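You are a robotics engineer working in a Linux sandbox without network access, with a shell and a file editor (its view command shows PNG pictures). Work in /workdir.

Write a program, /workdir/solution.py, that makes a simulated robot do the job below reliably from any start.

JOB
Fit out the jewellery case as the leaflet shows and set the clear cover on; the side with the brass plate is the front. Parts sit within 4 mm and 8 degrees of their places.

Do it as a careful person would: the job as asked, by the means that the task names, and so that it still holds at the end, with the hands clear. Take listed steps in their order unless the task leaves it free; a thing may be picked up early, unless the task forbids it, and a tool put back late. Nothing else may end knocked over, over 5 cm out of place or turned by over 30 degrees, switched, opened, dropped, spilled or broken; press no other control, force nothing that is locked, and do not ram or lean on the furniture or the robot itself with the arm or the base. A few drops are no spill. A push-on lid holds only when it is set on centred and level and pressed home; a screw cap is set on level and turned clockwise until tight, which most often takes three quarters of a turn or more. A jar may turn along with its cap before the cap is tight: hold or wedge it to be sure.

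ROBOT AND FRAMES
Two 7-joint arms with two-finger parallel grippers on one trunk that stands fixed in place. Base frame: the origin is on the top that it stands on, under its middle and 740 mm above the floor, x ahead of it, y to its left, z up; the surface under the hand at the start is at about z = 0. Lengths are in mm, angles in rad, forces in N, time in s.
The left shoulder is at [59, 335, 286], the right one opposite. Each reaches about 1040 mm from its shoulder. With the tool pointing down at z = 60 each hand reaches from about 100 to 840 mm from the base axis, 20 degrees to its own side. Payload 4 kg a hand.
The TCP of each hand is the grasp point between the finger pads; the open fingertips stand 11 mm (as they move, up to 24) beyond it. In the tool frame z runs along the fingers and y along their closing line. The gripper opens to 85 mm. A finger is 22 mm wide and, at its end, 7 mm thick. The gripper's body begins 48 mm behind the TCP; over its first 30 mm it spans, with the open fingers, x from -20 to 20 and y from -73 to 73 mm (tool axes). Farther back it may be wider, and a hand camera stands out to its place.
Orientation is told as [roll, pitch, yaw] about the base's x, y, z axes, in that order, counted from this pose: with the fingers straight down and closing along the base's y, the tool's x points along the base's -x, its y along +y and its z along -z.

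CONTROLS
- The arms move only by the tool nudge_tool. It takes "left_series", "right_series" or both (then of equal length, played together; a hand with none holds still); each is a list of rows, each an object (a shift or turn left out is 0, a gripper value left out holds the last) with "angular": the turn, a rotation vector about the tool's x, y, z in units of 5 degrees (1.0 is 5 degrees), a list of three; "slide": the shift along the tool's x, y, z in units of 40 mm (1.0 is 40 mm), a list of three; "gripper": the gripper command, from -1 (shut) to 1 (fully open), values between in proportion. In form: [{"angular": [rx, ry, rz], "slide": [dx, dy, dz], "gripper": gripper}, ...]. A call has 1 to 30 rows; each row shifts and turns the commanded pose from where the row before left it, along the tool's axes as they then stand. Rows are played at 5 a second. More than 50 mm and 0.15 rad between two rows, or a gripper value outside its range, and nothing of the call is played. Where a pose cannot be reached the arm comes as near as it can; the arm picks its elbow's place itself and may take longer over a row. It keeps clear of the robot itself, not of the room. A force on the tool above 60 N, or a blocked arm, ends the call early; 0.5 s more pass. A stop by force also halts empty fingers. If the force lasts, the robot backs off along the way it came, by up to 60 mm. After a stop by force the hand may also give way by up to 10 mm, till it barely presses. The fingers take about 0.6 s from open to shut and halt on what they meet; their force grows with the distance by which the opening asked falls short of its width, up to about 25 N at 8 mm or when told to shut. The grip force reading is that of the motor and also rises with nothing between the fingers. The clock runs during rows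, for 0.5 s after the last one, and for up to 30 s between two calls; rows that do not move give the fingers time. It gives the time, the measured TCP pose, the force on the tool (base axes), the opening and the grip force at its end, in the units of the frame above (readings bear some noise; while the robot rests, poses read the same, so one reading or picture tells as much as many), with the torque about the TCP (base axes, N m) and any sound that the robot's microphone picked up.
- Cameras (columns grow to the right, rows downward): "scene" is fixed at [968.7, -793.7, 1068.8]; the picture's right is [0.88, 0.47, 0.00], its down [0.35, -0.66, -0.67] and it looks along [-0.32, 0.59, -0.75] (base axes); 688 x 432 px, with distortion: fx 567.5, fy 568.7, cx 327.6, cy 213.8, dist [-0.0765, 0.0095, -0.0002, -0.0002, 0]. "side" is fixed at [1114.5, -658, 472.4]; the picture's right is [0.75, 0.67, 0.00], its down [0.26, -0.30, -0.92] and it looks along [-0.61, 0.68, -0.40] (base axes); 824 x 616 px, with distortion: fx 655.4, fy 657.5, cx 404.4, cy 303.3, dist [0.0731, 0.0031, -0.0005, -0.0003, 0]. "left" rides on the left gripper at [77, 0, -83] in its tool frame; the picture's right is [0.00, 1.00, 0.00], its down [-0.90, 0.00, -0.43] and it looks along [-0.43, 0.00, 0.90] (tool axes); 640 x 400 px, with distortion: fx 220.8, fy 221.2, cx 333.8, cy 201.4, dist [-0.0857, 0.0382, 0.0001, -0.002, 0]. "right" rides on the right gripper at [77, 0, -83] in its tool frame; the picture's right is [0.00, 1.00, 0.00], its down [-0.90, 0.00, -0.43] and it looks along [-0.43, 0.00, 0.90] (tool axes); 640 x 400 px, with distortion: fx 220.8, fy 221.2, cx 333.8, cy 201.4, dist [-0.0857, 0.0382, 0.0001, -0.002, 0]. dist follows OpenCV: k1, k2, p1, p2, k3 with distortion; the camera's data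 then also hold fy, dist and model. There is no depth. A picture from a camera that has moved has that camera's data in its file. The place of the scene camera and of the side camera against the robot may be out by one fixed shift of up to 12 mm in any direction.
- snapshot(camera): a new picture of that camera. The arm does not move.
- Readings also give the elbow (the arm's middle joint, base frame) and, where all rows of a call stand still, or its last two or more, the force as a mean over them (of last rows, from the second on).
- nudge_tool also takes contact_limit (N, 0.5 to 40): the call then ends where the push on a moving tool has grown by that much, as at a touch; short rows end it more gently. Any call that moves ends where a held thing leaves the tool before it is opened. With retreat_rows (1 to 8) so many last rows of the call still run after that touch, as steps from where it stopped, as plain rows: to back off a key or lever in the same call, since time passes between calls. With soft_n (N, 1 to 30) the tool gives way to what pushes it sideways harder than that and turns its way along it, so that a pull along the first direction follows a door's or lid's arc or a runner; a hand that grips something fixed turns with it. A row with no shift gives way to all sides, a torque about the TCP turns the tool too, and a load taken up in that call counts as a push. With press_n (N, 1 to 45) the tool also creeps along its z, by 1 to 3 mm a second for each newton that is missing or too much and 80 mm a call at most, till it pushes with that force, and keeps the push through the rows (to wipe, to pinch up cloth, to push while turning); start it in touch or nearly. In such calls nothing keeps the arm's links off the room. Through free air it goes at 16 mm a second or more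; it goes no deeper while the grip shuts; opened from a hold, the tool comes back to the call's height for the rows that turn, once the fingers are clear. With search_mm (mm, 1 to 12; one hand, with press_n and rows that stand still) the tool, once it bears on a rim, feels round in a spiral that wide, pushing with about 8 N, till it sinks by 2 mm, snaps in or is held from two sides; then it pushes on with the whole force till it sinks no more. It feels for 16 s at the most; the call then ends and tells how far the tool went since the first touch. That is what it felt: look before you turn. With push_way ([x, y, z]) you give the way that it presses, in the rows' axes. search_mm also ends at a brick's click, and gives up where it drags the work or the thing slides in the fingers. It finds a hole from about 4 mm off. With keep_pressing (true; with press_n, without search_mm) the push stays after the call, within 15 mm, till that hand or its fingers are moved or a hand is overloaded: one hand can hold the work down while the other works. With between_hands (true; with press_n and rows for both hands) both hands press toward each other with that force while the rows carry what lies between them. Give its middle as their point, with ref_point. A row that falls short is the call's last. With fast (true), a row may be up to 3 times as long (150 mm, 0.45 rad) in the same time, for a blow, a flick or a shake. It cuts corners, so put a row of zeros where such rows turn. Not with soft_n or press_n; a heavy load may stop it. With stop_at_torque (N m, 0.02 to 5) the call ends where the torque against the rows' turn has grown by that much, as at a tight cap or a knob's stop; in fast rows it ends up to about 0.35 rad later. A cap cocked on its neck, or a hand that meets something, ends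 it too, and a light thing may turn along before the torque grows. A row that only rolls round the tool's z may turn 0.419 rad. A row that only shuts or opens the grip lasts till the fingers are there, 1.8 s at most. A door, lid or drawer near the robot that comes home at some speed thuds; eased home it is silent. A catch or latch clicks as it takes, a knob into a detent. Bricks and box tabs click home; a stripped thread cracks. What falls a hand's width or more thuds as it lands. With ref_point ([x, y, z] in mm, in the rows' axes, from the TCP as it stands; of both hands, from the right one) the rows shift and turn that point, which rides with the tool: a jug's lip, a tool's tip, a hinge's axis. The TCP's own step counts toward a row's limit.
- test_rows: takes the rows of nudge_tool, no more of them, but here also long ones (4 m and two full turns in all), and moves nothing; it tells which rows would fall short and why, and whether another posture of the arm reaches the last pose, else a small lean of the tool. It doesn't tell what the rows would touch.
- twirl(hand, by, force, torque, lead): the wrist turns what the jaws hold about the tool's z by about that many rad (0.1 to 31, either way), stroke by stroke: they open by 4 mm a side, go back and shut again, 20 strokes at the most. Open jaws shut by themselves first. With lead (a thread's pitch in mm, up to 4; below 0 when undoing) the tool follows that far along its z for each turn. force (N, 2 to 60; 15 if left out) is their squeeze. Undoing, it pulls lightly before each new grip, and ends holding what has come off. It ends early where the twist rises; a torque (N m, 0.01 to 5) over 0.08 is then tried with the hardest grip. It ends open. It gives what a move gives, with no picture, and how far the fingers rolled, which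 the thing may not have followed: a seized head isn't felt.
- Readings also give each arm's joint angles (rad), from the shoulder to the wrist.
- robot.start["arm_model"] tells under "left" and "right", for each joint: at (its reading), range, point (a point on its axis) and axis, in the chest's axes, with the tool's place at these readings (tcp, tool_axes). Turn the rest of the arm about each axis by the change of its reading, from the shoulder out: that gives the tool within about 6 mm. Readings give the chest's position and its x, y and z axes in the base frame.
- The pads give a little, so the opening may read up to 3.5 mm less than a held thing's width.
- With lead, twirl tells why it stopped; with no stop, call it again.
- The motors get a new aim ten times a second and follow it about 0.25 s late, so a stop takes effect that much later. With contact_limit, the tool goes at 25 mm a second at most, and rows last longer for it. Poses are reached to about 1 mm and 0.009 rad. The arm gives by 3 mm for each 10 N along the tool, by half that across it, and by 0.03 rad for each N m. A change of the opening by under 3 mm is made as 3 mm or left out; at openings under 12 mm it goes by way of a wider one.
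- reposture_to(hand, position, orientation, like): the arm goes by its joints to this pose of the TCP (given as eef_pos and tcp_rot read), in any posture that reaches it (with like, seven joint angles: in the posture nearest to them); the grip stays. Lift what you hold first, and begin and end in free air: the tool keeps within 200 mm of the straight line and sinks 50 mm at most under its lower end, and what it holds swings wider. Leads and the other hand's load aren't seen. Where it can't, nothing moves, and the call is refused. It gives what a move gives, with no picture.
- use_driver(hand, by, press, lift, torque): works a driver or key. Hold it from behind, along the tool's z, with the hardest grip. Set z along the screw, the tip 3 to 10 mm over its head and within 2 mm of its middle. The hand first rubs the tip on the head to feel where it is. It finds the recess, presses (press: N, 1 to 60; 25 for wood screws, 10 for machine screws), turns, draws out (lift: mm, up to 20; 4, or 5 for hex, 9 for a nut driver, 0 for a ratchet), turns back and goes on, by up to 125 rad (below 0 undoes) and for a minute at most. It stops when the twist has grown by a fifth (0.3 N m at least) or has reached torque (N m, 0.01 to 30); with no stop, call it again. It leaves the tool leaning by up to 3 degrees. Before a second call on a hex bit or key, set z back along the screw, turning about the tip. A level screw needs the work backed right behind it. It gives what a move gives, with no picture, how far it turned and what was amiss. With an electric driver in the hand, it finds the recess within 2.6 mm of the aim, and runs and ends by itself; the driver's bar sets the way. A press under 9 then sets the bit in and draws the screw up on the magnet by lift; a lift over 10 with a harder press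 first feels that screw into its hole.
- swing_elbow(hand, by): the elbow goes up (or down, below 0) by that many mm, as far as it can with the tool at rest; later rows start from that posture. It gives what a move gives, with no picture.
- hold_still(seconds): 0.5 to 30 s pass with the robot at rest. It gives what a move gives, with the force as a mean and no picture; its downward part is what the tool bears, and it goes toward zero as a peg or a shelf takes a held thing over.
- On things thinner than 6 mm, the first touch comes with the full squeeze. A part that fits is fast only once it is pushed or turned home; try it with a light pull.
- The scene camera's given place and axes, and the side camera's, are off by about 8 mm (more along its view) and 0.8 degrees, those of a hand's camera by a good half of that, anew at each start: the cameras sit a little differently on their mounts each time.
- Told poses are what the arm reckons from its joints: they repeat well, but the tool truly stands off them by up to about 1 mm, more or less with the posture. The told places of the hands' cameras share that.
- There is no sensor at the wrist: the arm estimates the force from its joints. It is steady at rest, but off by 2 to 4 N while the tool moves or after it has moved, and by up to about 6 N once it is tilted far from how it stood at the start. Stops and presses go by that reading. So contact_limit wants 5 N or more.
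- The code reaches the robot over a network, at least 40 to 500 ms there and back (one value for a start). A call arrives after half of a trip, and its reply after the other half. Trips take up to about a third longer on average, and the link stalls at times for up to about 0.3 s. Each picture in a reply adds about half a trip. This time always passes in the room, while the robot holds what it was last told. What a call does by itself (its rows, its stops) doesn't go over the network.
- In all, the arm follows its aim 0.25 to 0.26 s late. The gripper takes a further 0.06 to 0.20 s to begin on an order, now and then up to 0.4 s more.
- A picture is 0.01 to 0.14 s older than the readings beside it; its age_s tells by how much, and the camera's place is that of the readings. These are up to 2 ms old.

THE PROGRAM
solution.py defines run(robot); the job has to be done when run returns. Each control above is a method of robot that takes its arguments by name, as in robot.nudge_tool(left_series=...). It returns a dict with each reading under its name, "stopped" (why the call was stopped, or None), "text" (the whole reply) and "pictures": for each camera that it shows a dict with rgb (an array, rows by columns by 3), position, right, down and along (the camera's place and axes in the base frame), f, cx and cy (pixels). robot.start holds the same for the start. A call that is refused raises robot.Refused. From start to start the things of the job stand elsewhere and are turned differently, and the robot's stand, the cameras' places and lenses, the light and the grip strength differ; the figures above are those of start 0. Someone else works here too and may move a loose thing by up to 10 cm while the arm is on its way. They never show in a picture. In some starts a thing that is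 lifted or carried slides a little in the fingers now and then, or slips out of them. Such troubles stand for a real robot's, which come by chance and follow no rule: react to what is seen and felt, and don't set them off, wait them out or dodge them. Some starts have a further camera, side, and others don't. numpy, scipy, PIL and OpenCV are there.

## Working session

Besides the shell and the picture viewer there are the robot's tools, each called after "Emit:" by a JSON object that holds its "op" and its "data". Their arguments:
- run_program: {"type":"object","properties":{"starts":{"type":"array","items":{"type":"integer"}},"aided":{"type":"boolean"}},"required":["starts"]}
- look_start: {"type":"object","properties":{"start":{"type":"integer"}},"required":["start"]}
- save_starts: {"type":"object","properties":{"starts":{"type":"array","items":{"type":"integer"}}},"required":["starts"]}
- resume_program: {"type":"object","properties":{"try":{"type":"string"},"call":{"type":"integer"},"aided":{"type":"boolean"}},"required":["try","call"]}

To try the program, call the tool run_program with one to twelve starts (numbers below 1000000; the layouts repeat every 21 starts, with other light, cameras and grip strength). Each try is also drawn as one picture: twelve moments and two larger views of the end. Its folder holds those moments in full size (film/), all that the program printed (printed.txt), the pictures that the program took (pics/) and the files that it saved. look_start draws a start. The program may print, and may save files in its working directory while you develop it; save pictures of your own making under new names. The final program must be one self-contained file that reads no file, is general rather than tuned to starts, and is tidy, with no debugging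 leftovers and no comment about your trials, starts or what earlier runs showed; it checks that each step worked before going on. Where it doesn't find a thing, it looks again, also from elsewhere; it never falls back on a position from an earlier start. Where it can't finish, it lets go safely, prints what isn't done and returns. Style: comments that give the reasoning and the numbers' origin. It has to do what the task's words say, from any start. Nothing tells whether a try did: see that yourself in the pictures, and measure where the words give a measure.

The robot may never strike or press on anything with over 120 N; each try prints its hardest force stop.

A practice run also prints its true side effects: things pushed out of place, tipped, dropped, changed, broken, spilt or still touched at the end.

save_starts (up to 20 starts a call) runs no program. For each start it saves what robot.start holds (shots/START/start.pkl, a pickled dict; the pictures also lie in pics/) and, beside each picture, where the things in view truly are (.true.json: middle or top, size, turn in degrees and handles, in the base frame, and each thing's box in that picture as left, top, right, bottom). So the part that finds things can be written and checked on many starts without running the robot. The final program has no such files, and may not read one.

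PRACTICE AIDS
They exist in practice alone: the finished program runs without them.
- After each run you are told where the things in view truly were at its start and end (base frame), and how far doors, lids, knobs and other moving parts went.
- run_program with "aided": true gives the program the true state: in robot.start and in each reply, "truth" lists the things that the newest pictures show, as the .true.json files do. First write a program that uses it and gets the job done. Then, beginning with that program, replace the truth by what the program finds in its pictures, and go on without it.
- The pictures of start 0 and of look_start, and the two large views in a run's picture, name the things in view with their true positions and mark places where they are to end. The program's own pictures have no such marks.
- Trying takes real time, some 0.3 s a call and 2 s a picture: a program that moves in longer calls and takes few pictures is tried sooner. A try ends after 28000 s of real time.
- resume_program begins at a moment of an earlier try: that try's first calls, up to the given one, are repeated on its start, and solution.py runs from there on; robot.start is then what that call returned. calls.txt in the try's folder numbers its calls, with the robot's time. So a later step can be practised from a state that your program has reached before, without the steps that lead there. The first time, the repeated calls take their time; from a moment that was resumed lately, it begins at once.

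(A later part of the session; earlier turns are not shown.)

```bash
cd /workdir; cat dev/p1_base.py dev/p2_parts.py dev/p3_see.py
```

```text
"""Fits out the jewellery case as its leaflet shows and sets the clear cover on.

Everything is measured with the hands' cameras, by fitting the outlines of known shapes to the
pictures. Lengths are in mm and angles in rad; a pose is a 4 x 4 matrix in the base frame.
"""
import collections
import functools
import itertools
import math

import cv2
import numpy as np
from scipy.spatial import ConvexHull
from scipy.spatial.transform import Rotation

DEG = math.pi / 180
DOWN = np.diag([-1.0, 1.0, -1.0])  # the tool's axes at roll = pitch = yaw = 0
CAMERA = np.array([77.0, 0.0, -83.0])  # where a hand's camera sits, in the tool's frame
inv = np.linalg.inv
norm = np.linalg.norm


# ------------------------------------------------------------------------------------ poses

def pose(place=(0, 0, 0), axes=np.eye(3)):
    T = np.eye(4)
    T[:3, :3], T[:3, 3] = axes, place
    return T


def shift(x=0.0, y=0.0, z=0.0):
    return pose((x, y, z))


def turn(x=0.0, y=0.0, z=0.0):
    """The turn by a rotation vector, as a pose."""
    return pose(axes=Rotation.from_rotvec((x, y, z)).as_matrix())


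def apply(T, points):
    return np.asarray(points, float) @ T[:3, :3].T + T[:3, 3]


def rotvec(T):
    return Rotation.from_matrix(T[:3, :3]).as_rotvec()


def heading(v):
    return math.atan2(v[1], v[0])


def lean(T):
    """How far a pose's z is from upright."""
    return math.acos(np.clip(T[2, 2], -1, 1))


def pointing_down(place, yaw, tilt=0.0):
    """A tool pose; a tilt above 0 swings the fingers toward the side that the camera is on."""
    return shift(*place) @ turn(z=yaw) @ pose(axes=DOWN) @ turn(y=tilt)


def unit(v):
    return v / np.maximum(norm(v, axis=-1, keepdims=True), 1e-9)


def ramp(value, low, high):
    return np.clip((value - low) / (high - low), 0, 1)


# ----------------------------------------------------------------------------------- shapes

class Solid:
    """The convex hull of some points."""

    def __init__(self, points):
        self.points = np.array(points, float)
        self.hull = ConvexHull(self.points)
        self.planes = np.unique(self.hull.equations.round(6), axis=0)

    def edges(self):
        """Yields the two ends of each edge and the normals of the faces that meet there."""
        normals = self.hull.equations[:, :3]
        for i, (corners, others) in enumerate(zip(self.hull.simplices, self.hull.neighbors)):
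            for k, j in enumerate(others):
                if j > i and normals[i] @ normals[j] < 0.9999:
                    yield *self.points[np.delete(corners, k)], normals[i], normals[j]

    def wire(self):
        """Points along the edges, 5 mm apart at most."""
        return np.vstack([np.linspace(a, b, 2 + int(norm(b - a) / 5)) for a, b, _, _ in self.edges()])

    def distance(self, points):
        """Distance from the surface, below 0 inside; too small only off the corners."""
        return (points @ self.planes[:, :3].T + self.planes[:, 3]).max(axis=-1)

    def span(self, origin, rays):
        """Where origin + t * ray enters and leaves the solid; it misses where enters > leaves."""
        rate = rays @ self.planes[:, :3].T
        t = -(self.planes[:, :3] @ origin + self.planes[:, 3]) / np.where(rate == 0, 1e-12, rate)
        return np.where(rate < 0, t, -np.inf).max(axis=1), np.where(rate >= 0, t, np.inf).min(axis=1)


def box(xs, ys, zs):
    return Solid(list(itertools.product(xs, ys, zs)))


def lathe(*rings):
    """A solid of revolution about z, from (radius, z) pairs."""
    angles = np.arange(20) * math.pi / 10
    return Solid([(r * math.cos(a), r * math.sin(a), z) for r, z in rings for a in angles])


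def loaf(length, width, height, radius):
    """A block round its middle with flat ends across x and the two upper long edges rounded."""
    arc = [(width / 2 - radius * (1 - math.cos(a)), height / 2 - radius * (1 - math.sin(a)))
           for a in np.linspace(0, math.pi / 2, 7)]
    profile = arc + [(width / 2, -height / 2)]
    return Solid([(x, s * y, z) for x in (-length / 2, length / 2) for s in (-1, 1) for y, z in profile])


class Shape:
    """A rigid thing made of convex solids, with sample points along its edges."""

    def __init__(self, name, colour, solids, spacing=3.0):
        self.name, self.colour, self.solids = name, colour, solids
        self.corners = np.vstack([s.points for s in solids])
        self.low, self.high = self.corners.min(axis=0), self.corners.max(axis=0)
        self.middle, self.radius = (self.low + self.high) / 2, norm(self.high - self.low) / 2
        samples = []
        for solid in solids:
            for a, b, one, other in solid.edges():
                count = max(1, round(norm(b - a) / spacing))
                samples += [(a + (b - a) * (k + 0.5) / count, unit(b - a), one, other) for k in range(count)]
        points, _, one, other = samples = np.array(samples).transpose(1, 0, 2)
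        # Of the four quarters round a real edge one is filled (a ridge) or three are (a nook).
        filled = sum(self.distance(points + 0.2 * (i * one + j * other)) < 0
                     for i in (-1, 1) for j in (-1, 1))
        self.sharp = (one * other).sum(axis=1) < 0.7
        real = np.where(self.sharp, filled % 2 == 1, self.distance(points + 0.1 * (one + other)) > 0)
        self.points, self.along, self.one, self.other = samples[:, real]
        self.sharp = self.sharp[real]

    def distance(self, points):
        return np.min([s.distance(points) for s in self.solids], axis=0)

    def skin(self):
        """Points spread evenly over the surface, and the normals there, as long as each one's share of it."""
        corners = np.vstack([s.points[s.hull.simplices] for s in self.solids])
        normals = np.vstack([s.hull.equations[:, :3] for s in self.solids])
        areas = norm(np.cross(corners[:, 1] - corners[:, 0], corners[:, 2] - corners[:, 0]), axis=1) / 2
        which = np.searchsorted(np.cumsum(areas), np.linspace(0, areas.sum(), 300, endpoint=False))
        points = np.einsum("ij,ijk->ik", np.random.default_rng(0).dirichlet((1, 1, 1), 300), corners[which])
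        outer = self.distance(points + 0.1 * normals[which]) > 0
        return points[outer], normals[which][outer] / outer.sum()

    def blocks(self, origin, points, reach=1.0):
        """Which sight lines from origin meet the shape before reach times the way to the points."""
        met = np.zeros(len(points), bool)
        for solid in self.solids:
            enters, leaves = solid.span(origin, points - origin)
            met |= (enters < leaves - 1e-4) & (enters < reach) & (leaves > 0)
        return met

    def outline(self, origin, pixel):
        """The edge samples seen from origin, given the angle that a pixel takes up.

        Gives their indices, the way across each edge (outward on the contour), and which lie on
        the contour. Inner edges within 3.5 pixels of the contour would be taken for it.
        """
        rays = self.points - origin
        facing = (rays * self.one).sum(axis=1) < 0, (rays * self.other).sum(axis=1) < 0
        index = np.flatnonzero(np.where(self.sharp, facing[0] | facing[1], facing[0] != facing[1]))
        points, rays = self.points[index], rays[index]
        across = unit(np.cross(rays, self.along[index]))
        across *= np.where((across * (self.one + self.other)[index]).sum(axis=1) < 0, -1, 1)[:, None]
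        step = across * pixel * norm(rays, axis=1, keepdims=True)
        contour = ~self.blocks(origin, points + 0.3 * step, np.inf)
        inner = self.blocks(origin, points + 3.5 * step, np.inf) & self.blocks(origin, points - 3.5 * step, np.inf)
        keep = ~self.blocks(origin, points, 0.995) & (contour | inner & self.sharp[index])
        return index[keep], across[keep], contour[keep]


class Thing:
    """A shape at a pose."""

    def __init__(self, shape, T):
        self.shape, self.T = shape, T

    @property
    def middle(self):
        return apply(self.T, self.shape.middle)

    def distance(self, points):
        return self.shape.distance(apply(inv(self.T), points))

    def near_sight(self, origin, target, radius):
        """Whether it comes within radius of the straight line from origin to target."""
        way = target - origin
        along = np.clip((self.middle - origin) @ way / max(way @ way, 1e-9), 0, 1)
        return norm(origin + along * way - self.middle) < radius + self.shape.radius


def tip_reach(gap):
    """How far the fingertips stand beyond the TCP: they swing on 57 mm links, 11 mm when open."""
    return math.sqrt(57 ** 2 - (gap / 2 - 5.5) ** 2) - 32.4


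def gripper(gap):
    """The gripper at an opening, in the tool frame, traced from the hand cameras' pictures."""
    tip, face = tip_reach(gap), gap / 2
    solids = [box((-38, 38), (-45, 45), (-170, -66)), box((-20, 20), (-45, 45), (-70, -48))]
    for side in (-1, 1):
        def slices(*rows):
            return Solid([(x, side * y, z) for half, ys, z in rows for x in (-half, half) for y in ys])
        solids += [slices((11, (face, face + 7.5), tip), (11, (face, face + 7.5), tip - 38)),
                   slices((7, (face, face + 7.5), tip - 8), (7, (face, face + 15), tip - 38)),
                   slices((14, (face + 1, face + 15), tip - 37), (14, (face + 1, face + 33), tip - 47),
                          (14, (face + 1, face + 33), tip - 57)),
                   slices((20, (face + 1, face + 15), tip - 40), (20, (face + 1, face + 33), tip - 52),
                          (20, (6, 70), -80))]
    return solids


# The sizes of the kit were measured by fitting these shapes to close pictures from many sides.
# The case's frame lies under its middle, with x along its length and the brass plate toward -y.
PLINTH, RIM, FLOOR = 10.0, 38.0, 12.3
CASE = Shape("case", "dark", [
    box((-117, 117), (-82, 82), (0, PLINTH)), box((-100, 100), (-65, 65), (PLINTH, FLOOR)),
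    *(box((-106.2, 106.2), (s * 65, s * 71.2), (PLINTH, RIM)) for s in (-1, 1)),
    *(box((s * 100, s * 106.2), (-65, 65), (PLINTH, RIM)) for s in (-1, 1))], spacing=4)
LONG = Shape("long divider", "wood", [box((-102.5, 102.5), (-2, 2), (-12, 0)), *(
    box(xs, (-2, 2), (0, 12)) for xs in ((-102.5, -53.5), (-48.5, -2.5), (2.5, 48.5), (53.5, 102.5)))], spacing=2)
SHORT = Shape("short divider", "wood", [box((-67.5, 67.5), (-2, 2), (0.5, 12)), *(
    box(xs, (-2, 2), (-12, 0.5)) for xs in ((-67.5, -2.5), (2.5, 67.5)))], spacing=2)
ROLL = Shape("ring roll", "teal", [loaf(44.2, 30, 36.8, 13.5)], spacing=2)
PILLOW = Shape("watch pillow", "pink", [loaf(44.2, 59.8, 36.8, 14)], spacing=2)
CONE = Shape("ring cone", "white", [box((-22.3, 22.3), (-30, 30), (0, 6)),
                                    lathe((11.8, 6), (7.9, 41), (4.1, 46.5))], spacing=2)
KNOB = Shape("knob", "mauve", [lathe((7, 62.4), (11, 66.4), (11, 78), (7, 82))], spacing=2)
COVER = Shape("cover", "glass", [box((-111.7, 111.7), (-77, 77), (0, 55)), *KNOB.solids], spacing=3)
BASKET = Shape("basket", "dark", [Solid([(x * (141 + z / 17), y * (106 + z / 17), z)
                                         for x in (-1, 1) for y in (-1, 1) for z in (0, 85)])], spacing=8)
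DIVIDERS = LONG, SHORT

# The leaflet's steps in their order: each part with its seat in the case's frame. Dividers at
# x = 0 and +-51 and at y = 0 leave cells of 47 x 63 mm inside the lining.
STEPS = [(LONG, shift(0, 0, FLOOR + 12)),
         *((SHORT, shift(x, 0, FLOOR + 12) @ turn(z=math.pi / 2)) for x in (0, -51, 51)),
         *((ROLL, shift(x, y, FLOOR + 18.4)) for x in (-25.5, 76.5) for y in (-49.5, -18)),
         (CONE, shift(-76.5, -33.5, FLOOR)),
         *((PILLOW, shift(x, 33.5, FLOOR + 18.4)) for x in (-76.5, 25.5)),
         (COVER, shift(0, 0, FLOOR))]


@functools.lru_cache(None)
def case_with(dividers):
    """The case and its first so many dividers as one shape: their bright edges are the clearest."""
    solids = [Solid(apply(seat, solid.points)) for shape, seat in STEPS[:dividers] for solid in shape.solids]
    return Shape("case", "dark", CASE.solids + solids, spacing=4)

# ---------------------------------------------------------------------------------- pictures

class Eye:
    """What is known about one hand's camera at this start."""

    def __init__(self):
        self.fix = np.eye(4)  # from its told pose to its true one
        self.doubt = 7.0      # how far off it may still be
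        self.table = None     # the table's colour as it sees it, for its white balance


class View:
    """One picture of a hand's camera, with the tool's pose and opening at the time."""

    def __init__(self, picture, eye, tool, gap):
        self.eye, self.tool, self.gap = eye, tool, gap
        self.rgb = np.asarray(picture["rgb"], np.float32)
        axes = np.stack([picture["right"], picture["down"], picture["along"]], axis=1)
        self.told = pose(picture["position"], Rotation.from_matrix(axes).as_matrix())
        self.focal = np.array([picture["f"], picture.get("fy", picture["f"])])
        self.centre = np.array([picture["cx"], picture["cy"]])
        self.dist = picture.get("dist", (0, 0, 0, 0, 0))
        self.maps = {}
        if eye.table is None:
            eye.table = self.table_colour()

    @property
    def pose(self):
        return self.told @ self.eye.fix

    def pixels(self, local):
        """Where points given in the camera's frame show, by OpenCV's lens model."""
        k1, k2, p1, p2, k3 = self.dist
        x, y = np.moveaxis(np.clip(local[..., :2] / np.maximum(local[..., 2:], 1.0), -3, 3), -1, 0)
        r2 = x * x + y * y
        radial = 1 + r2 * (k1 + r2 * (k2 + r2 * k3))
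        bent = (x * radial + 2 * p1 * x * y + p2 * (r2 + 2 * x * x),
                y * radial + p1 * (r2 + 2 * y * y) + 2 * p2 * x * y)
        return np.stack(bent, axis=-1) * self.focal + self.centre

    def project(self, points):
        return self.pixels(apply(inv(self.pose), points))

    @staticmethod
    def read(image, pixels):
        """An image's values at pixels, interpolated; 0 outside."""
        flat = pixels.reshape(-1, 2).astype(np.float32)
        grid = np.resize(flat, (len(flat) // 1024 + 1, 1024, 2))  # remap takes only so many columns
        values = cv2.remap(image, grid, None, cv2.INTER_LINEAR).reshape(-1, *image.shape[2:])
        return values[:len(flat)].reshape(pixels.shape[:-1] + image.shape[2:])

    def silhouette(self, solids, T):
        """A picture that is 1 where solids at the pose T show."""
        mask = np.zeros(self.rgb.shape[:2], np.float32)
        for solid in solids:
            local = apply(inv(self.pose) @ T, solid.wire)
            pixels = self.pixels(local[local[:, 2] > 25]).clip(-900, 1500).astype(np.int32)
            if len(pixels):
                cv2.fillConvexPoly(mask, cv2.convexHull(pixels), 1)
        return mask

    def free(self, pixels):
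        """Which pixels lie in the picture and clear of the hand's own fingers."""
        key = "free", self.eye.doubt
        if key not in self.maps:
            size = 2 * round(2.5 * self.eye.doubt) + 1  # a millimetre at the fingers is 2.5 pixels
            hidden = cv2.dilate(self.silhouette(gripper(self.gap), self.tool), np.ones((size, size)))
            self.maps[key] = np.pad(1 - hidden[4:-4, 4:-4], 4)
        return self.read(self.maps[key], pixels) > 0.9

    def table_colour(self):
        """The median of the bright, warm pixels over the strip where the kit is laid out."""
        x, y = np.meshgrid(np.arange(330, 640, 6), np.arange(-450, 600, 6))
        pixels = self.project(np.stack([x, y, 0 * x], axis=-1).reshape(-1, 3))
        logs = np.log(self.read(self.rgb, pixels[self.free(pixels)]) + 6)
        warm = (logs[:, 0] - logs[:, 2] > 0.2) & (logs[:, 1] - logs[:, 2] > 0.1)
        bright = logs[:, 1] > np.percentile(logs[:, 1], 55)
        return np.median(logs[warm & bright] if (warm & bright).sum() > 50 else logs[bright], axis=0)

    def ratios(self):
        """Log ratios against the table's colour: red - green, blue - green, and green."""
        logs = np.log(cv2.GaussianBlur(self.rgb, (0, 0), 0.7) + 6) - self.eye.table
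        red, blue, light = logs[..., 0] - logs[..., 1], logs[..., 2] - logs[..., 1], logs[..., 1]
        table = light[(abs(red) < 0.05) & (abs(blue) < 0.07) & (light > -0.5)]
        return red, blue, light - (np.percentile(table, 70) if len(table) > 3000 else 0)  # the exposure varies

    def likeness(self, colour):
        """How much each pixel looks like a material, from 0 to 1.

        The ratios measure: rolls (-.7, .23, -.3), pillows (.18, .37, 0), the knob (.11, .31, -.5),
        the lining (.33, .42, -.9), boards (-.18, .31, -.6), the cone (-.12, .2, .15). A divider's
        upturned faces are cream (-.08, .12, .1); its upright ones are as tan as the table.
        """
        if colour not in self.maps:
            red, blue, light = self.ratios
            magenta = ramp(red, -0.02, 0.1) * ramp(blue, 0.14, 0.28)
            self.maps[colour] = {
                "teal": lambda: ramp(red + 0.6 * blue, -0.11, -0.28),
                "pink": lambda: magenta * (0.6 + 0.4 * ramp(light, -1.1, -0.4)),
                "light pink": lambda: magenta * ramp(light, -0.95, -0.5),
                "mauve": lambda: magenta,
                "pale": lambda: ramp(red, 0.1, 0.02) * ramp(red, -0.4, -0.3) * ramp(light, -1.3, -0.9),
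                "dark": lambda: np.max([ramp(light, -0.1, -1.0), magenta, self.likeness("teal")], axis=0),
                "white": lambda: ramp(light, -0.5, -0.05) * ramp(blue, 0.06, 0.15) * ramp(red, 0.04, -0.03),
                "board": lambda: ramp(red, -0.05, -0.12) * ramp(red, -0.4, -0.3) * ramp(blue, 0.18, 0.26),
                "tan": lambda: ramp(blue, 0.27, 0.15) * ramp(red, -0.25, -0.15) * ramp(light, -1.6, -1.1),
                "bare": lambda: np.maximum(self.likeness("board") * ramp(blue, 0.5, 0.42),
                                           self.likeness("tan") * ramp(light, -0.35, -0.2)),
                "cream": lambda: (ramp(blue - red, 0.06, 0.14) * ramp(red, 0.03, -0.02) * ramp(light, -1.0, -0.7)
                                  * np.maximum(ramp(blue - red, 0.38, 0.28), ramp(light, -0.1, 0.1))),
                # A board's edge blurs to cream too, in a line that the opening removes.
                "wood": lambda: np.maximum(0.55 * self.likeness("tan"),
                                           cv2.morphologyEx(self.likeness("cream"), cv2.MORPH_OPEN, np.ones((3, 3)))),
            }[colour]().astype(np.float32)
        return self.maps[colour]


def find_edges(view, shape, T, reach, others=()):
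    """Looks within reach pixels of the outline of shape at pose T for the picture's edges.

    A wide search takes only the contour, where the shape's material ends. A narrow one takes any
    change of colour, which places an edge without bias. others are things that may hide it.
    Gives, for all samples in sight: their indices, normals in the picture, offsets, and strengths.
    """
    camera = view.pose[:3, 3]
    index, across, contour = shape.outline(apply(inv(T), camera), 1 / view.focal[0])
    points = shape.points[index]
    world = apply(T, points)
    pixels = view.project(world)
    tangent = view.project(apply(T, points + 0.1 * shape.along[index])) - pixels
    normal = unit(tangent[:, ::-1] * (1, -1))
    normal *= np.sign(((view.project(apply(T, points + 0.1 * across)) - pixels) * normal).sum(axis=1))[:, None]
    wide = reach > 3 and shape.colour != "glass"
    keep = view.free(pixels) & (contour | (not wide))
    for other in others:
        if other.shape is not COVER and other.near_sight(camera, apply(T, shape.middle), shape.radius):
            back = inv(other.T)
            for nudge in (-1.5, 1.5):
                beside = world + nudge * across @ T[:3, :3].T
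                keep &= ~other.shape.blocks(apply(back, camera), apply(back, beside), 0.97)
    index, pixels, normal = index[keep], pixels[keep], normal[keep]

    steps = np.arange(-reach - 1.5, reach + 1.51, 0.5)
    lines = pixels[:, None] + steps[:, None] * normal[:, None]
    image = view.likeness(shape.colour) if wide else view.rgb
    sideways = normal[:, None, ::-1] * (1, -1)
    profile = sum(view.read(image, lines + k * sideways) for k in (-1.5, 0, 1.5)) / 3
    change = profile[:, 4:] - profile[:, :-4]  # over 2 pixels, about the width of the blur
    strength = -60 * change if wide else norm(change, axis=-1)
    steps = steps[2:-2]
    peak = (strength[:, 1:-1] >= strength[:, :-2]) & (strength[:, 1:-1] >= strength[:, 2:])
    merit = peak * strength[:, 1:-1] * np.exp(-0.5 * (steps[1:-1] / reach) ** 2)
    best, rows = merit.argmax(axis=1) + 1, np.arange(len(index))
    before, top, after = (strength[rows, best + k] for k in (-1, 0, 1))
    offset = steps[best] + 0.25 * np.clip((before - after) / np.minimum(before - 2 * top + after, -1e-6), -2, 2)
    found = peak[rows, best - 1] & view.free(pixels + offset[:, None] * normal)
    return index, normal, offset, np.where(found, np.maximum(top, 0), 0)


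# Spreads of a pose: three turns, three shifts. Hundreds of samples outweigh all but very small ones.
FREE = (0.3, 0.3, 0.5, 50, 50, 20)
FLAT = (0.0005, 0.0005, 0.5, 50, 50, 0.02)   # flat on something of known height
UPRIGHT = (0.002, 0.002, 0.5, 50, 50, 0.5)   # the same, with room for the arm's own error
MOUNT = (0.01, 0.01, 0.01, 4, 4, 8)          # a hand's camera: 0.5 degrees and 4 mm, more along its view


def fit(shape, views, T, spread, reaches=(10, 6, 4, 2.5, 2, 1.5), axes=np.eye(3), others=(), eye=None):
    """Moves the pose T till the shape's outline lies on the edges in the views.

    spread tells how far it may go, about and along axes. With eye, that camera's place on its
    mount is fitted too. Gives the pose and the share of the outline that lies on an edge.
    """
    prior, support = T, 0.0
    stiffness = 1 / np.square(np.r_[spread, MOUNT if eye else [1e-6] * 6])
    for reach in reaches:
        matches = [(view, *find_edges(view, shape, T, reach, others)) for view in views]
        aims = [view.project(apply(T, shape.points[index])) + offset[:, None] * normal
                for view, index, normal, offset, _ in matches]
        for width in (reach, 0.5 * reach, 0.3 * reach):
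            gone = np.zeros(12)
            gone[:6] = np.r_[rotvec(T @ inv(prior)) @ axes, (T - prior)[:3, 3] @ axes]
            if eye:
                gone[6:] = np.r_[rotvec(eye.fix), eye.fix[:3, 3]]
            matrix, pull, hits = np.diag(stiffness), -stiffness * gone, []
            for (view, index, normal, _, strength), aim in zip(matches, aims):
                world = apply(T, shape.points[index])
                local = apply(inv(view.pose), world)
                pixels = view.pixels(local)
                miss = ((aim - pixels) * normal).sum(axis=1)
                slope = np.stack([((view.pixels(local + step) - pixels) * normal).sum(axis=1) * 100
                                  for step in np.eye(3) / 100], axis=1)
                outer = slope @ view.pose[:3, :3].T
                jacobian = np.hstack([np.cross(world - T[:3, 3], outer) @ axes, outer @ axes,
                                      -np.cross(local, slope), -slope])
                # Neighbouring samples err alike, so each counts as a 1 pixel measurement at best.
                weight = ramp(strength, 3, 20) / (1 + (miss / width) ** 2) ** 2
                matrix += jacobian.T @ (jacobian * weight[:, None])
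                pull += jacobian.T @ (weight * miss)
                hits.append((strength > 5) & (abs(miss) < max(1.0, 0.3 * reach)))
            step = np.linalg.solve(matrix, pull)
            T = pose(T[:3, 3] + axes @ step[3:6], turn(*axes @ step[:3])[:3, :3] @ T[:3, :3])
            if eye:
                eye.fix = eye.fix @ shift(*step[9:]) @ turn(*step[6:9])
            hits = np.concatenate(hits)
            support = hits.sum() / max(len(hits), 25)
    return T, support


def crispness(shape, view, T):
    """How strong the edges right under an outline are: it tells which of two close edges is which."""
    _, _, offset, strength = find_edges(view, shape, T, 1.5)
    return (strength * np.exp(-offset ** 2)).sum()


def least_support(shape, views, T, others=()):
    """The share of an outline that lies on edges, of its worse direction: low if a fit slid along the other."""
    hits, ways = [], []
    for view in views:
        index, _, offset, strength = find_edges(view, shape, T, 1.5, others)
        hits.extend((strength > 10) & (abs(offset) < 1.2))
        ways.extend(np.argmax(abs(shape.along[index]), axis=1))
    hits, ways = np.array(hits), np.array(ways)
    return min((hits[ways == k].mean() for k in (0, 1) if (ways == k).sum() >= 15), default=0.0)
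```

```bash
cd /workdir; cat dev/p4_find.py
```

```text
# ---------------------------------------------------------------------------- finding things

CELL = 2.0    # the grain of maps from above
BOARD = 6.0   # the thickness of the two boards
FOUND = 0.45  # real things fit with merits over 0.6, look-alikes under 0.4
SURE = 0.7    # a part fitted with the wrong side up stays under this

# What to look for from above: a material, the heights at which the thing is solid over its
# footprint (be it on the table or on a board), and the footprint's half length and width.
STANDING = {CASE: ("dark", (14, 35), (107, 72)), COVER: ("mauve", (77,), (11, 11)),
            LONG: ("tan", (8, 27), (103, 2.5)), SHORT: ("tan", (8, 27), (68, 2.5)),
            ROLL: ("teal", (10, 26), (22.5, 15.5)), PILLOW: ("pink", (10, 26), (22.5, 30.5)),
            CONE: ("white", (9,), (23, 30.5))}
FALLEN = {COVER: [("mauve", (z,), (11, 11)) for z in (70, 90, 110)],
          **{shape: [("cream", (z,), (shape.high[0], half)) for z, half in ((8, 10), (30, 10), (28, 2.5), (40, 2.5), (56, 2.5))]
             for shape in DIVIDERS},
          **{shape: [(colour, (z,), (18, 18)) for z in (25, 55)]
             for shape, colour in ((ROLL, "teal"), (PILLOW, "light pink"), (CONE, "white"))}}


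def map_from_above(views, colour, levels, region):
    """For each cell of a region, how much all the levels over it look like a material."""
    x, y = np.meshgrid(np.arange(*region[:2], CELL), np.arange(*region[2:], CELL))
    total, count = np.zeros(x.shape, np.float32), np.zeros(x.shape, np.float32)
    for view in views:
        pixels = view.project(np.stack([np.stack([x, y, 0 * x + z], axis=-1) for z in levels]))
        weight = view.free(pixels).all(axis=0) / (1 + (np.hypot(x - view.pose[0, 3], y - view.pose[1, 3]) / 250) ** 4)
        total += weight * view.read(view.likeness(colour), pixels).min(axis=0)
        count += weight
    return x, y, total / np.maximum(count, 0.05)


def leaflet_edge(views):
    """The x of the leaflet's foot: nothing else is so white over 200 mm."""
    x, _, white = map_from_above(views, "white", (2,), (200, 500, -500, 650))
    return float(np.max(x[cv2.blur(white, (3, 100)) > 0.6], initial=230))


def find_baskets(views, back, middle):
    """The baskets at the bench's ends: to each side of y = middle, the first wall across the bare top."""
    _, y, bare = map_from_above(views, "bare", (0,), (back + 20, back + 120, -750, 850))
    walls = y[cv2.blur(bare.mean(axis=1), (1, 10)).ravel() < 0.2, 0]
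    guesses = [shift(back, min(beyond, key=lambda y: side * y) + side * 116)
               for side in (-1, 1) for beyond in [walls[side * (walls - middle) > 200]] if len(beyond)]
    return [Thing(BASKET, fit(BASKET, views, T, (0.0005, 0.0005, 0.002, 50, 50, 0.02), (14, 10, 6, 4, 2.5, 2))[0])
            for T in guesses]


def footprints(views, region, most, colour, levels, half, others=()):
    """Up to most places (x, y, yaw, match) where the map from above matches a footprint that no other thing has."""
    x, y, likeness = map_from_above(views, colour, levels, region)
    cells, half = np.stack([x, y, 0 * x + levels[0]], axis=-1), np.array(half)
    steps = np.arange(-(norm(half) // CELL) - 12, norm(half) // CELL + 13) * CELL
    grid = np.stack([*np.meshgrid(steps, steps), np.zeros((len(steps),) * 2)], axis=-1)
    yaws, margin = np.arange(0, math.pi, 4 / norm(half)), 17 if colour == "dark" else 7  # the plinth is 10 wide
    match = []
    for yaw in yaws:
        local = apply(turn(z=-yaw), grid)[..., :2]
        outside = (abs(local) - half).max(axis=-1)
        inside, around = outside < 0, (outside > margin) & (outside < margin + 7)
        quarters = [around & (local * signs > 0).all(axis=-1) for signs in itertools.product((-1, 1), repeat=2)]
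        match.append(cv2.filter2D(likeness, -1, inside / inside.sum())
                     - np.max([cv2.filter2D(likeness, -1, quarter / quarter.sum()) for quarter in quarters], axis=0))
    best, which = np.max(match, axis=0), np.argmax(match, axis=0)
    for other in others:
        if other.shape not in (CASE, COVER):
            near = np.hypot(x - other.middle[0], y - other.middle[1]) < other.shape.radius + 4
            best[near] *= other.distance(cells[near] * (1, 1, 0) + other.middle * (0, 0, 1)) > 4
    places = []
    while len(places) < most and best.max() > 0.05:
        k = np.unravel_index(best.argmax(), best.shape)
        places.append((x[k], y[k], yaws[which[k]], best[k]))
        local = apply(inv(shift(x[k], y[k]) @ turn(z=yaws[which[k]])), cells)
        best[(abs(local[..., :2]) < half + 12).all(axis=-1)] = 0
    return places


def nearest_views(views, place, count):
    """The views that show a place, the closest first."""
    ring = np.add(place, [(0, 0, 0), (10, 10, 0), (10, -10, 0), (-10, 10, 0), (-10, -10, 0)])
    showing = [view for view in views if view.free(view.project(ring)).sum() >= 3]
    return sorted(showing, key=lambda view: norm(view.pose[:3, 3] - place))[:count]


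def contrast(shape, views, T, others=()):
    """How much more a shape's contour has its material's colour inside than outside.

    Of a divider the worst quarter counts, so that a short one can't pass for the long one.
    """
    values, quarters = [], []
    borders = np.array([-0.5, 0, 0.5] if shape in DIVIDERS else []) * shape.high[0]
    for view in views:
        index, normal, _, _ = find_edges(view, shape, T, 3.1, others)
        pixels, likeness = view.project(apply(T, shape.points[index])), view.likeness(shape.colour)
        inside = np.maximum(view.read(likeness, pixels - 1.3 * normal), view.read(likeness, pixels - 3 * normal))
        values.extend(inside - view.read(likeness, pixels + 2.5 * normal))
        quarters.extend(np.digitize(shape.points[index, 0], borders))
    values, quarters = np.array(values), np.array(quarters)
    return min((values[quarters == k].mean() for k in range(4) if (quarters == k).sum() > 4), default=1.0)


def topside(shape, views, T):
    """How much the faces that a part turns up have their colour; an empty cell is darker than a pillow."""
    colour = {ROLL: "teal", PILLOW: "light pink", CONE: "pale"}.get(shape, "cream")
    points, normals = shape.skin
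    world = apply(T, points[unit(normals) @ T[2, :3] > 0.6])
    values = [view.read(view.likeness(colour), pixels)[view.free(pixels)]
              for view in views for pixels in [view.project(world)]]
    return np.concatenate(values).sum() / max(sum(map(len, values)), 1)


def resting(shape, attitude, x, y, yaw, level):
    """The pose in which a shape, turned by attitude, lies on a level with its middle over x, y."""
    corners = apply(attitude, shape.corners)
    middle = (corners.min(axis=0) + corners.max(axis=0)) / 2
    return shift(x, y, level) @ turn(z=yaw) @ shift(-middle[0], -middle[1], -corners[:, 2].min()) @ attitude


def apart(shape, A, B):
    """The most that a corner of a shape differs between two poses."""
    return norm(apply(A, shape.corners) - apply(B, shape.corners), axis=1).max()


def laid_flat(shape, T, level):
    """The pose nearest to T in which a shape has one of its sides flat on a level."""
    k = np.argmax(abs(T[2, :3]))
    up = T[:3, k] * np.sign(T[2, k])
    T = pose(T[:3, 3], turn(*unit(np.cross(up, (0, 0, 1))) * math.acos(min(up[2], 1)))[:3, :3] @ T[:3, :3])
    return shift(z=level - apply(T, shape.corners)[:, 2].min()) @ T


def ground(views, place, others):
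    """The levels that a thing over a place can lie on, by what is seen round it."""
    if any(other.shape is CASE and other.distance(np.array([*place[:2], 5])) < 0 for other in others):
        return [FLOOR, FLOOR + 24, RIM]
    angles = np.arange(24) * 15 * DEG
    ring = np.stack([place[0] + 40 * np.cos(angles), place[1] + 40 * np.sin(angles), 0 * angles + BOARD], axis=1)
    board, table = (sum(view.read(view.likeness(colour), view.project(ring)).sum() for view in views)
                    for colour in ("board", "tan"))
    return [0] * int(board < 1.5 * table + 2) + [BOARD] * int(board > 0.15 * table)


def tumble(shape, views, T, turns, others=()):
    """Searches at random round T, by about turns (about its axes), for the pose that covers most of its colour."""
    random, (points, normals), maps = np.random.default_rng(0), shape.skin, []
    for view in views:
        evidence = 2 * view.likeness(shape.colour) - 1
        for other in others:
            if other.shape.colour == shape.colour and other.near_sight(view.pose[:3, 3], T[:3, 3], shape.radius):
                evidence = np.minimum(evidence, 1 - view.silhouette(other.shape.solids, other.T))
        maps.append(evidence * view.free(np.moveaxis(np.indices(evidence.shape)[::-1], 0, -1)))
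    places, axes = apply(T, [shape.middle]), T[None, :3, :3]
    for scale in np.geomspace(1, 0.04, 12):
        parents = np.arange(400) % len(places)
        places = places[parents] + random.normal(0, 10 * scale, (400, 3))
        axes = axes[parents] @ Rotation.from_rotvec(random.normal(0, scale, (400, 3)) * turns).as_matrix()
        world = (points - shape.middle) @ axes.transpose(0, 2, 1) + places[:, None]
        outward, score = normals @ axes.transpose(0, 2, 1), 0
        for view, evidence in zip(views, maps):
            sight = view.pose[:3, 3] - world
            area = np.maximum((outward * sight).sum(axis=-1), 0) / norm(sight, axis=-1) ** 3
            score += (area * view.read(evidence, view.project(world))).sum(axis=1) * norm((view.pose - T)[:3, 3]) ** 2
        best = np.argsort(-score)[:20]
        places, axes = places[best], axes[best]
    return pose(places[0], axes[0]) @ shift(*-shape.middle)


def on_case(cover):
    """Whether the cover, at that pose, is too high to stand on a board."""
    return cover[2, 3] > BOARD + 4


def refit(shape, views, T, others=(), reaches=(6, 4, 2.5, 2, 1.5)):
    """Fits a thing that is about at T; gives its pose and a merit up to 1."""
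    if shape is COVER:
        T, knob = fit(KNOB, views, T, (0.002, 0.002, 0.002, 50, 50, 5), reaches, others=others)
        T, support = fit(COVER, views, T, (0.002, 0.002, 0.1, 5, 5, 1), (3, 2.5, 2, 1.5), others=others)
        # On the case it may lean, which the round knob doesn't show; then the knob alone has to do.
        support = max(min(1.0, 1.5 * support), 0.8 * knob * on_case(T))
        return T, support * ramp(contrast(KNOB, views, T, others), 0, 0.4)
    T, support = fit(shape, views, T, FREE, reaches, others=others)
    # A free fit tilts by some degrees to please stray edges, so it has to beat a flat one clearly.
    results = [(T, support - 0.08)]
    for level in ground(views, apply(T, shape.middle), others):
        flat = laid_flat(shape, T, level)
        if abs(flat[2, 3] - T[2, 3]) < 10:
            results.append(fit(shape, views, flat, FLAT, (6, 4, 2.5, 2, 1.5), others=others))
    T, support = max(results, key=lambda result: result[1])
    usual = {ROLL: 0.75, PILLOW: 0.6, CONE: 0.45}.get(shape, 0.3)  # the least contrast of true fits
    return T, support * ramp(contrast(shape, views, T, others), 0, usual) * ramp(topside(shape, views, T), 0.25, 0.62)


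def fit_cover(views, knob, others=()):
    """Fits the cover with its knob about at that place; takes the turn that its faint edges agree with best."""
    T, _ = fit(KNOB, views, shift(*knob - KNOB.middle), (0.002, 0.002, 0.002, 50, 50, 5), (8, 5, 3, 2), others=others)
    T = max((T @ turn(z=yaw) for yaw in np.arange(0, math.pi, 2 * DEG)),
            key=lambda T: sum(ramp(find_edges(view, COVER, T, 2.5)[3], 2, 8).sum() for view in views))
    return refit(COVER, views, T, others)


def fit_upright(shape, views, x, y, yaw, others=()):
    """Fits a thing that stands about x, y on a board; gives its pose and a merit up to 1."""
    best = np.eye(4), -1.0
    for k in (0,) if shape in DIVIDERS else (0, 2, 1, 3):
        T = resting(shape, np.eye(4), x, y, yaw + k * math.pi / 4, BOARD)
        result = refit(shape, views, fit(shape, views, T, UPRIGHT, (12, 8), others=others)[0], others)
        best = max(best, result, key=lambda result: result[1])
        if best[1] > SURE:
            break
    return best


def fit_fallen(shape, views, T, others=()):
    """Fits a thing that lies about at T, turned in whichever way; gives its pose and a merit up to 1."""
    if shape in DIVIDERS:
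        turns, flips = (1.5, 0.15, 0.1), [turn(x=k * math.pi / 2) for k in range(4)]
    else:
        turns, flips = 1.2, [pose(axes=axes) for axes in Rotation.create_group("O").as_matrix().round()
                             if tuple(axes[:, 0]) > tuple(-axes[:, 0])]
    # Colour gives the place and the rough lie; edges tell which of the like-shaped sides is which.
    middle, best = shift(*shape.middle), (tumble(shape, views, T, turns, others), -1.0)
    for _ in range(2):
        fits = [fit(shape, views, best[0] @ middle @ flip @ inv(middle), FREE, (9, 7, 4, 2.5, 2), others=others)
                for flip in flips]
        fits.sort(key=lambda result: -result[1] - contrast(shape, views, result[0], others))
        best = max(best, *(refit(shape, views, T, others) for T, _ in fits[:3]), key=lambda result: result[1])
    return best


def fit_about(shape, views, T, merit, others=()):
    """Looks for a better fit than the pose T with that merit, unless it is beyond doubt."""
    if merit > SURE or shape is COVER:
        return T, merit
    fallen, better = fit_fallen(shape, views, T, others)
    return (fallen, better) if better > merit + 0.05 else (T, merit)


def search(shape, views, region, most, others=()):
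    """Up to most things of a shape in a region that are none of the others: first standing, then fallen ones."""
    found = []
    for standing, looks in ((True, [STANDING[shape]]), (False, FALLEN[shape])):
        known, results = [*others, *found], []
        for look in looks if len(found) < most else ():
            for x, y, yaw, match in footprints(views, region, most - len(found) + (5 if standing else 1), *look, known):
                near = nearest_views(views, (x, y, look[1][-1]), 3)
                if near and shape is COVER:
                    results.append((*fit_cover(near, np.array([x, y, look[1][-1]]), known), match))
                elif near and standing:
                    results.append((*fit_upright(shape, near, x, y, yaw, known), match))
                elif near:
                    T = shift(x, y, look[1][-1] - 10 * (look[2][1] < 5)) @ turn(z=yaw) @ shift(*-shape.middle)
                    results.append((*fit_fallen(shape, near, T, known), match))
        for T, merit, match in sorted(results, key=lambda result: -result[1] - 0.5 * result[2]):
            note("    try", shape.name, standing, match, T, merit)  # dev
            skin = apply(T, shape.skin[0])
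            if (merit > FOUND and len(found) < most and skin[:, 2].min() > -8 and skin[:, 0].min() > region[0] - 10
                    and all((other.distance(skin) < 2).mean() < (0.7 if other.shape is CASE else 0.3) for other in (*others, *found))):
                if standing:
                    T, _ = fit_about(shape, nearest_views(views, apply(T, shape.middle), 3), T, merit + 0.1, [*others, *found])
                found.append(Thing(shape, T))
    return found


def sits(shape, views, seat, others):
    """Whether a part is seen at a pose, as it would be when fully down."""
    if shape is COVER:
        T, merit = refit(COVER, views, seat, others)
        note("  check", merit, inv(seat) @ T, true(Thing(shape, T)))  # dev
        return merit > FOUND and apart(COVER, T, seat) < 5
    T, support = max((fit(shape, views, seat, FLAT, (9, 6, 4, 2.5, 2, 1.5)[first:], others=others) for first in (3, 0)),
                     key=lambda result: result[1])
    colour = topside(shape, views, T)
    note("  check", support, colour, inv(seat) @ T, true(Thing(shape, T)))  # dev
    return support > 0.6 and colour > 0.45 and apart(shape, T, seat) < 3.5
```

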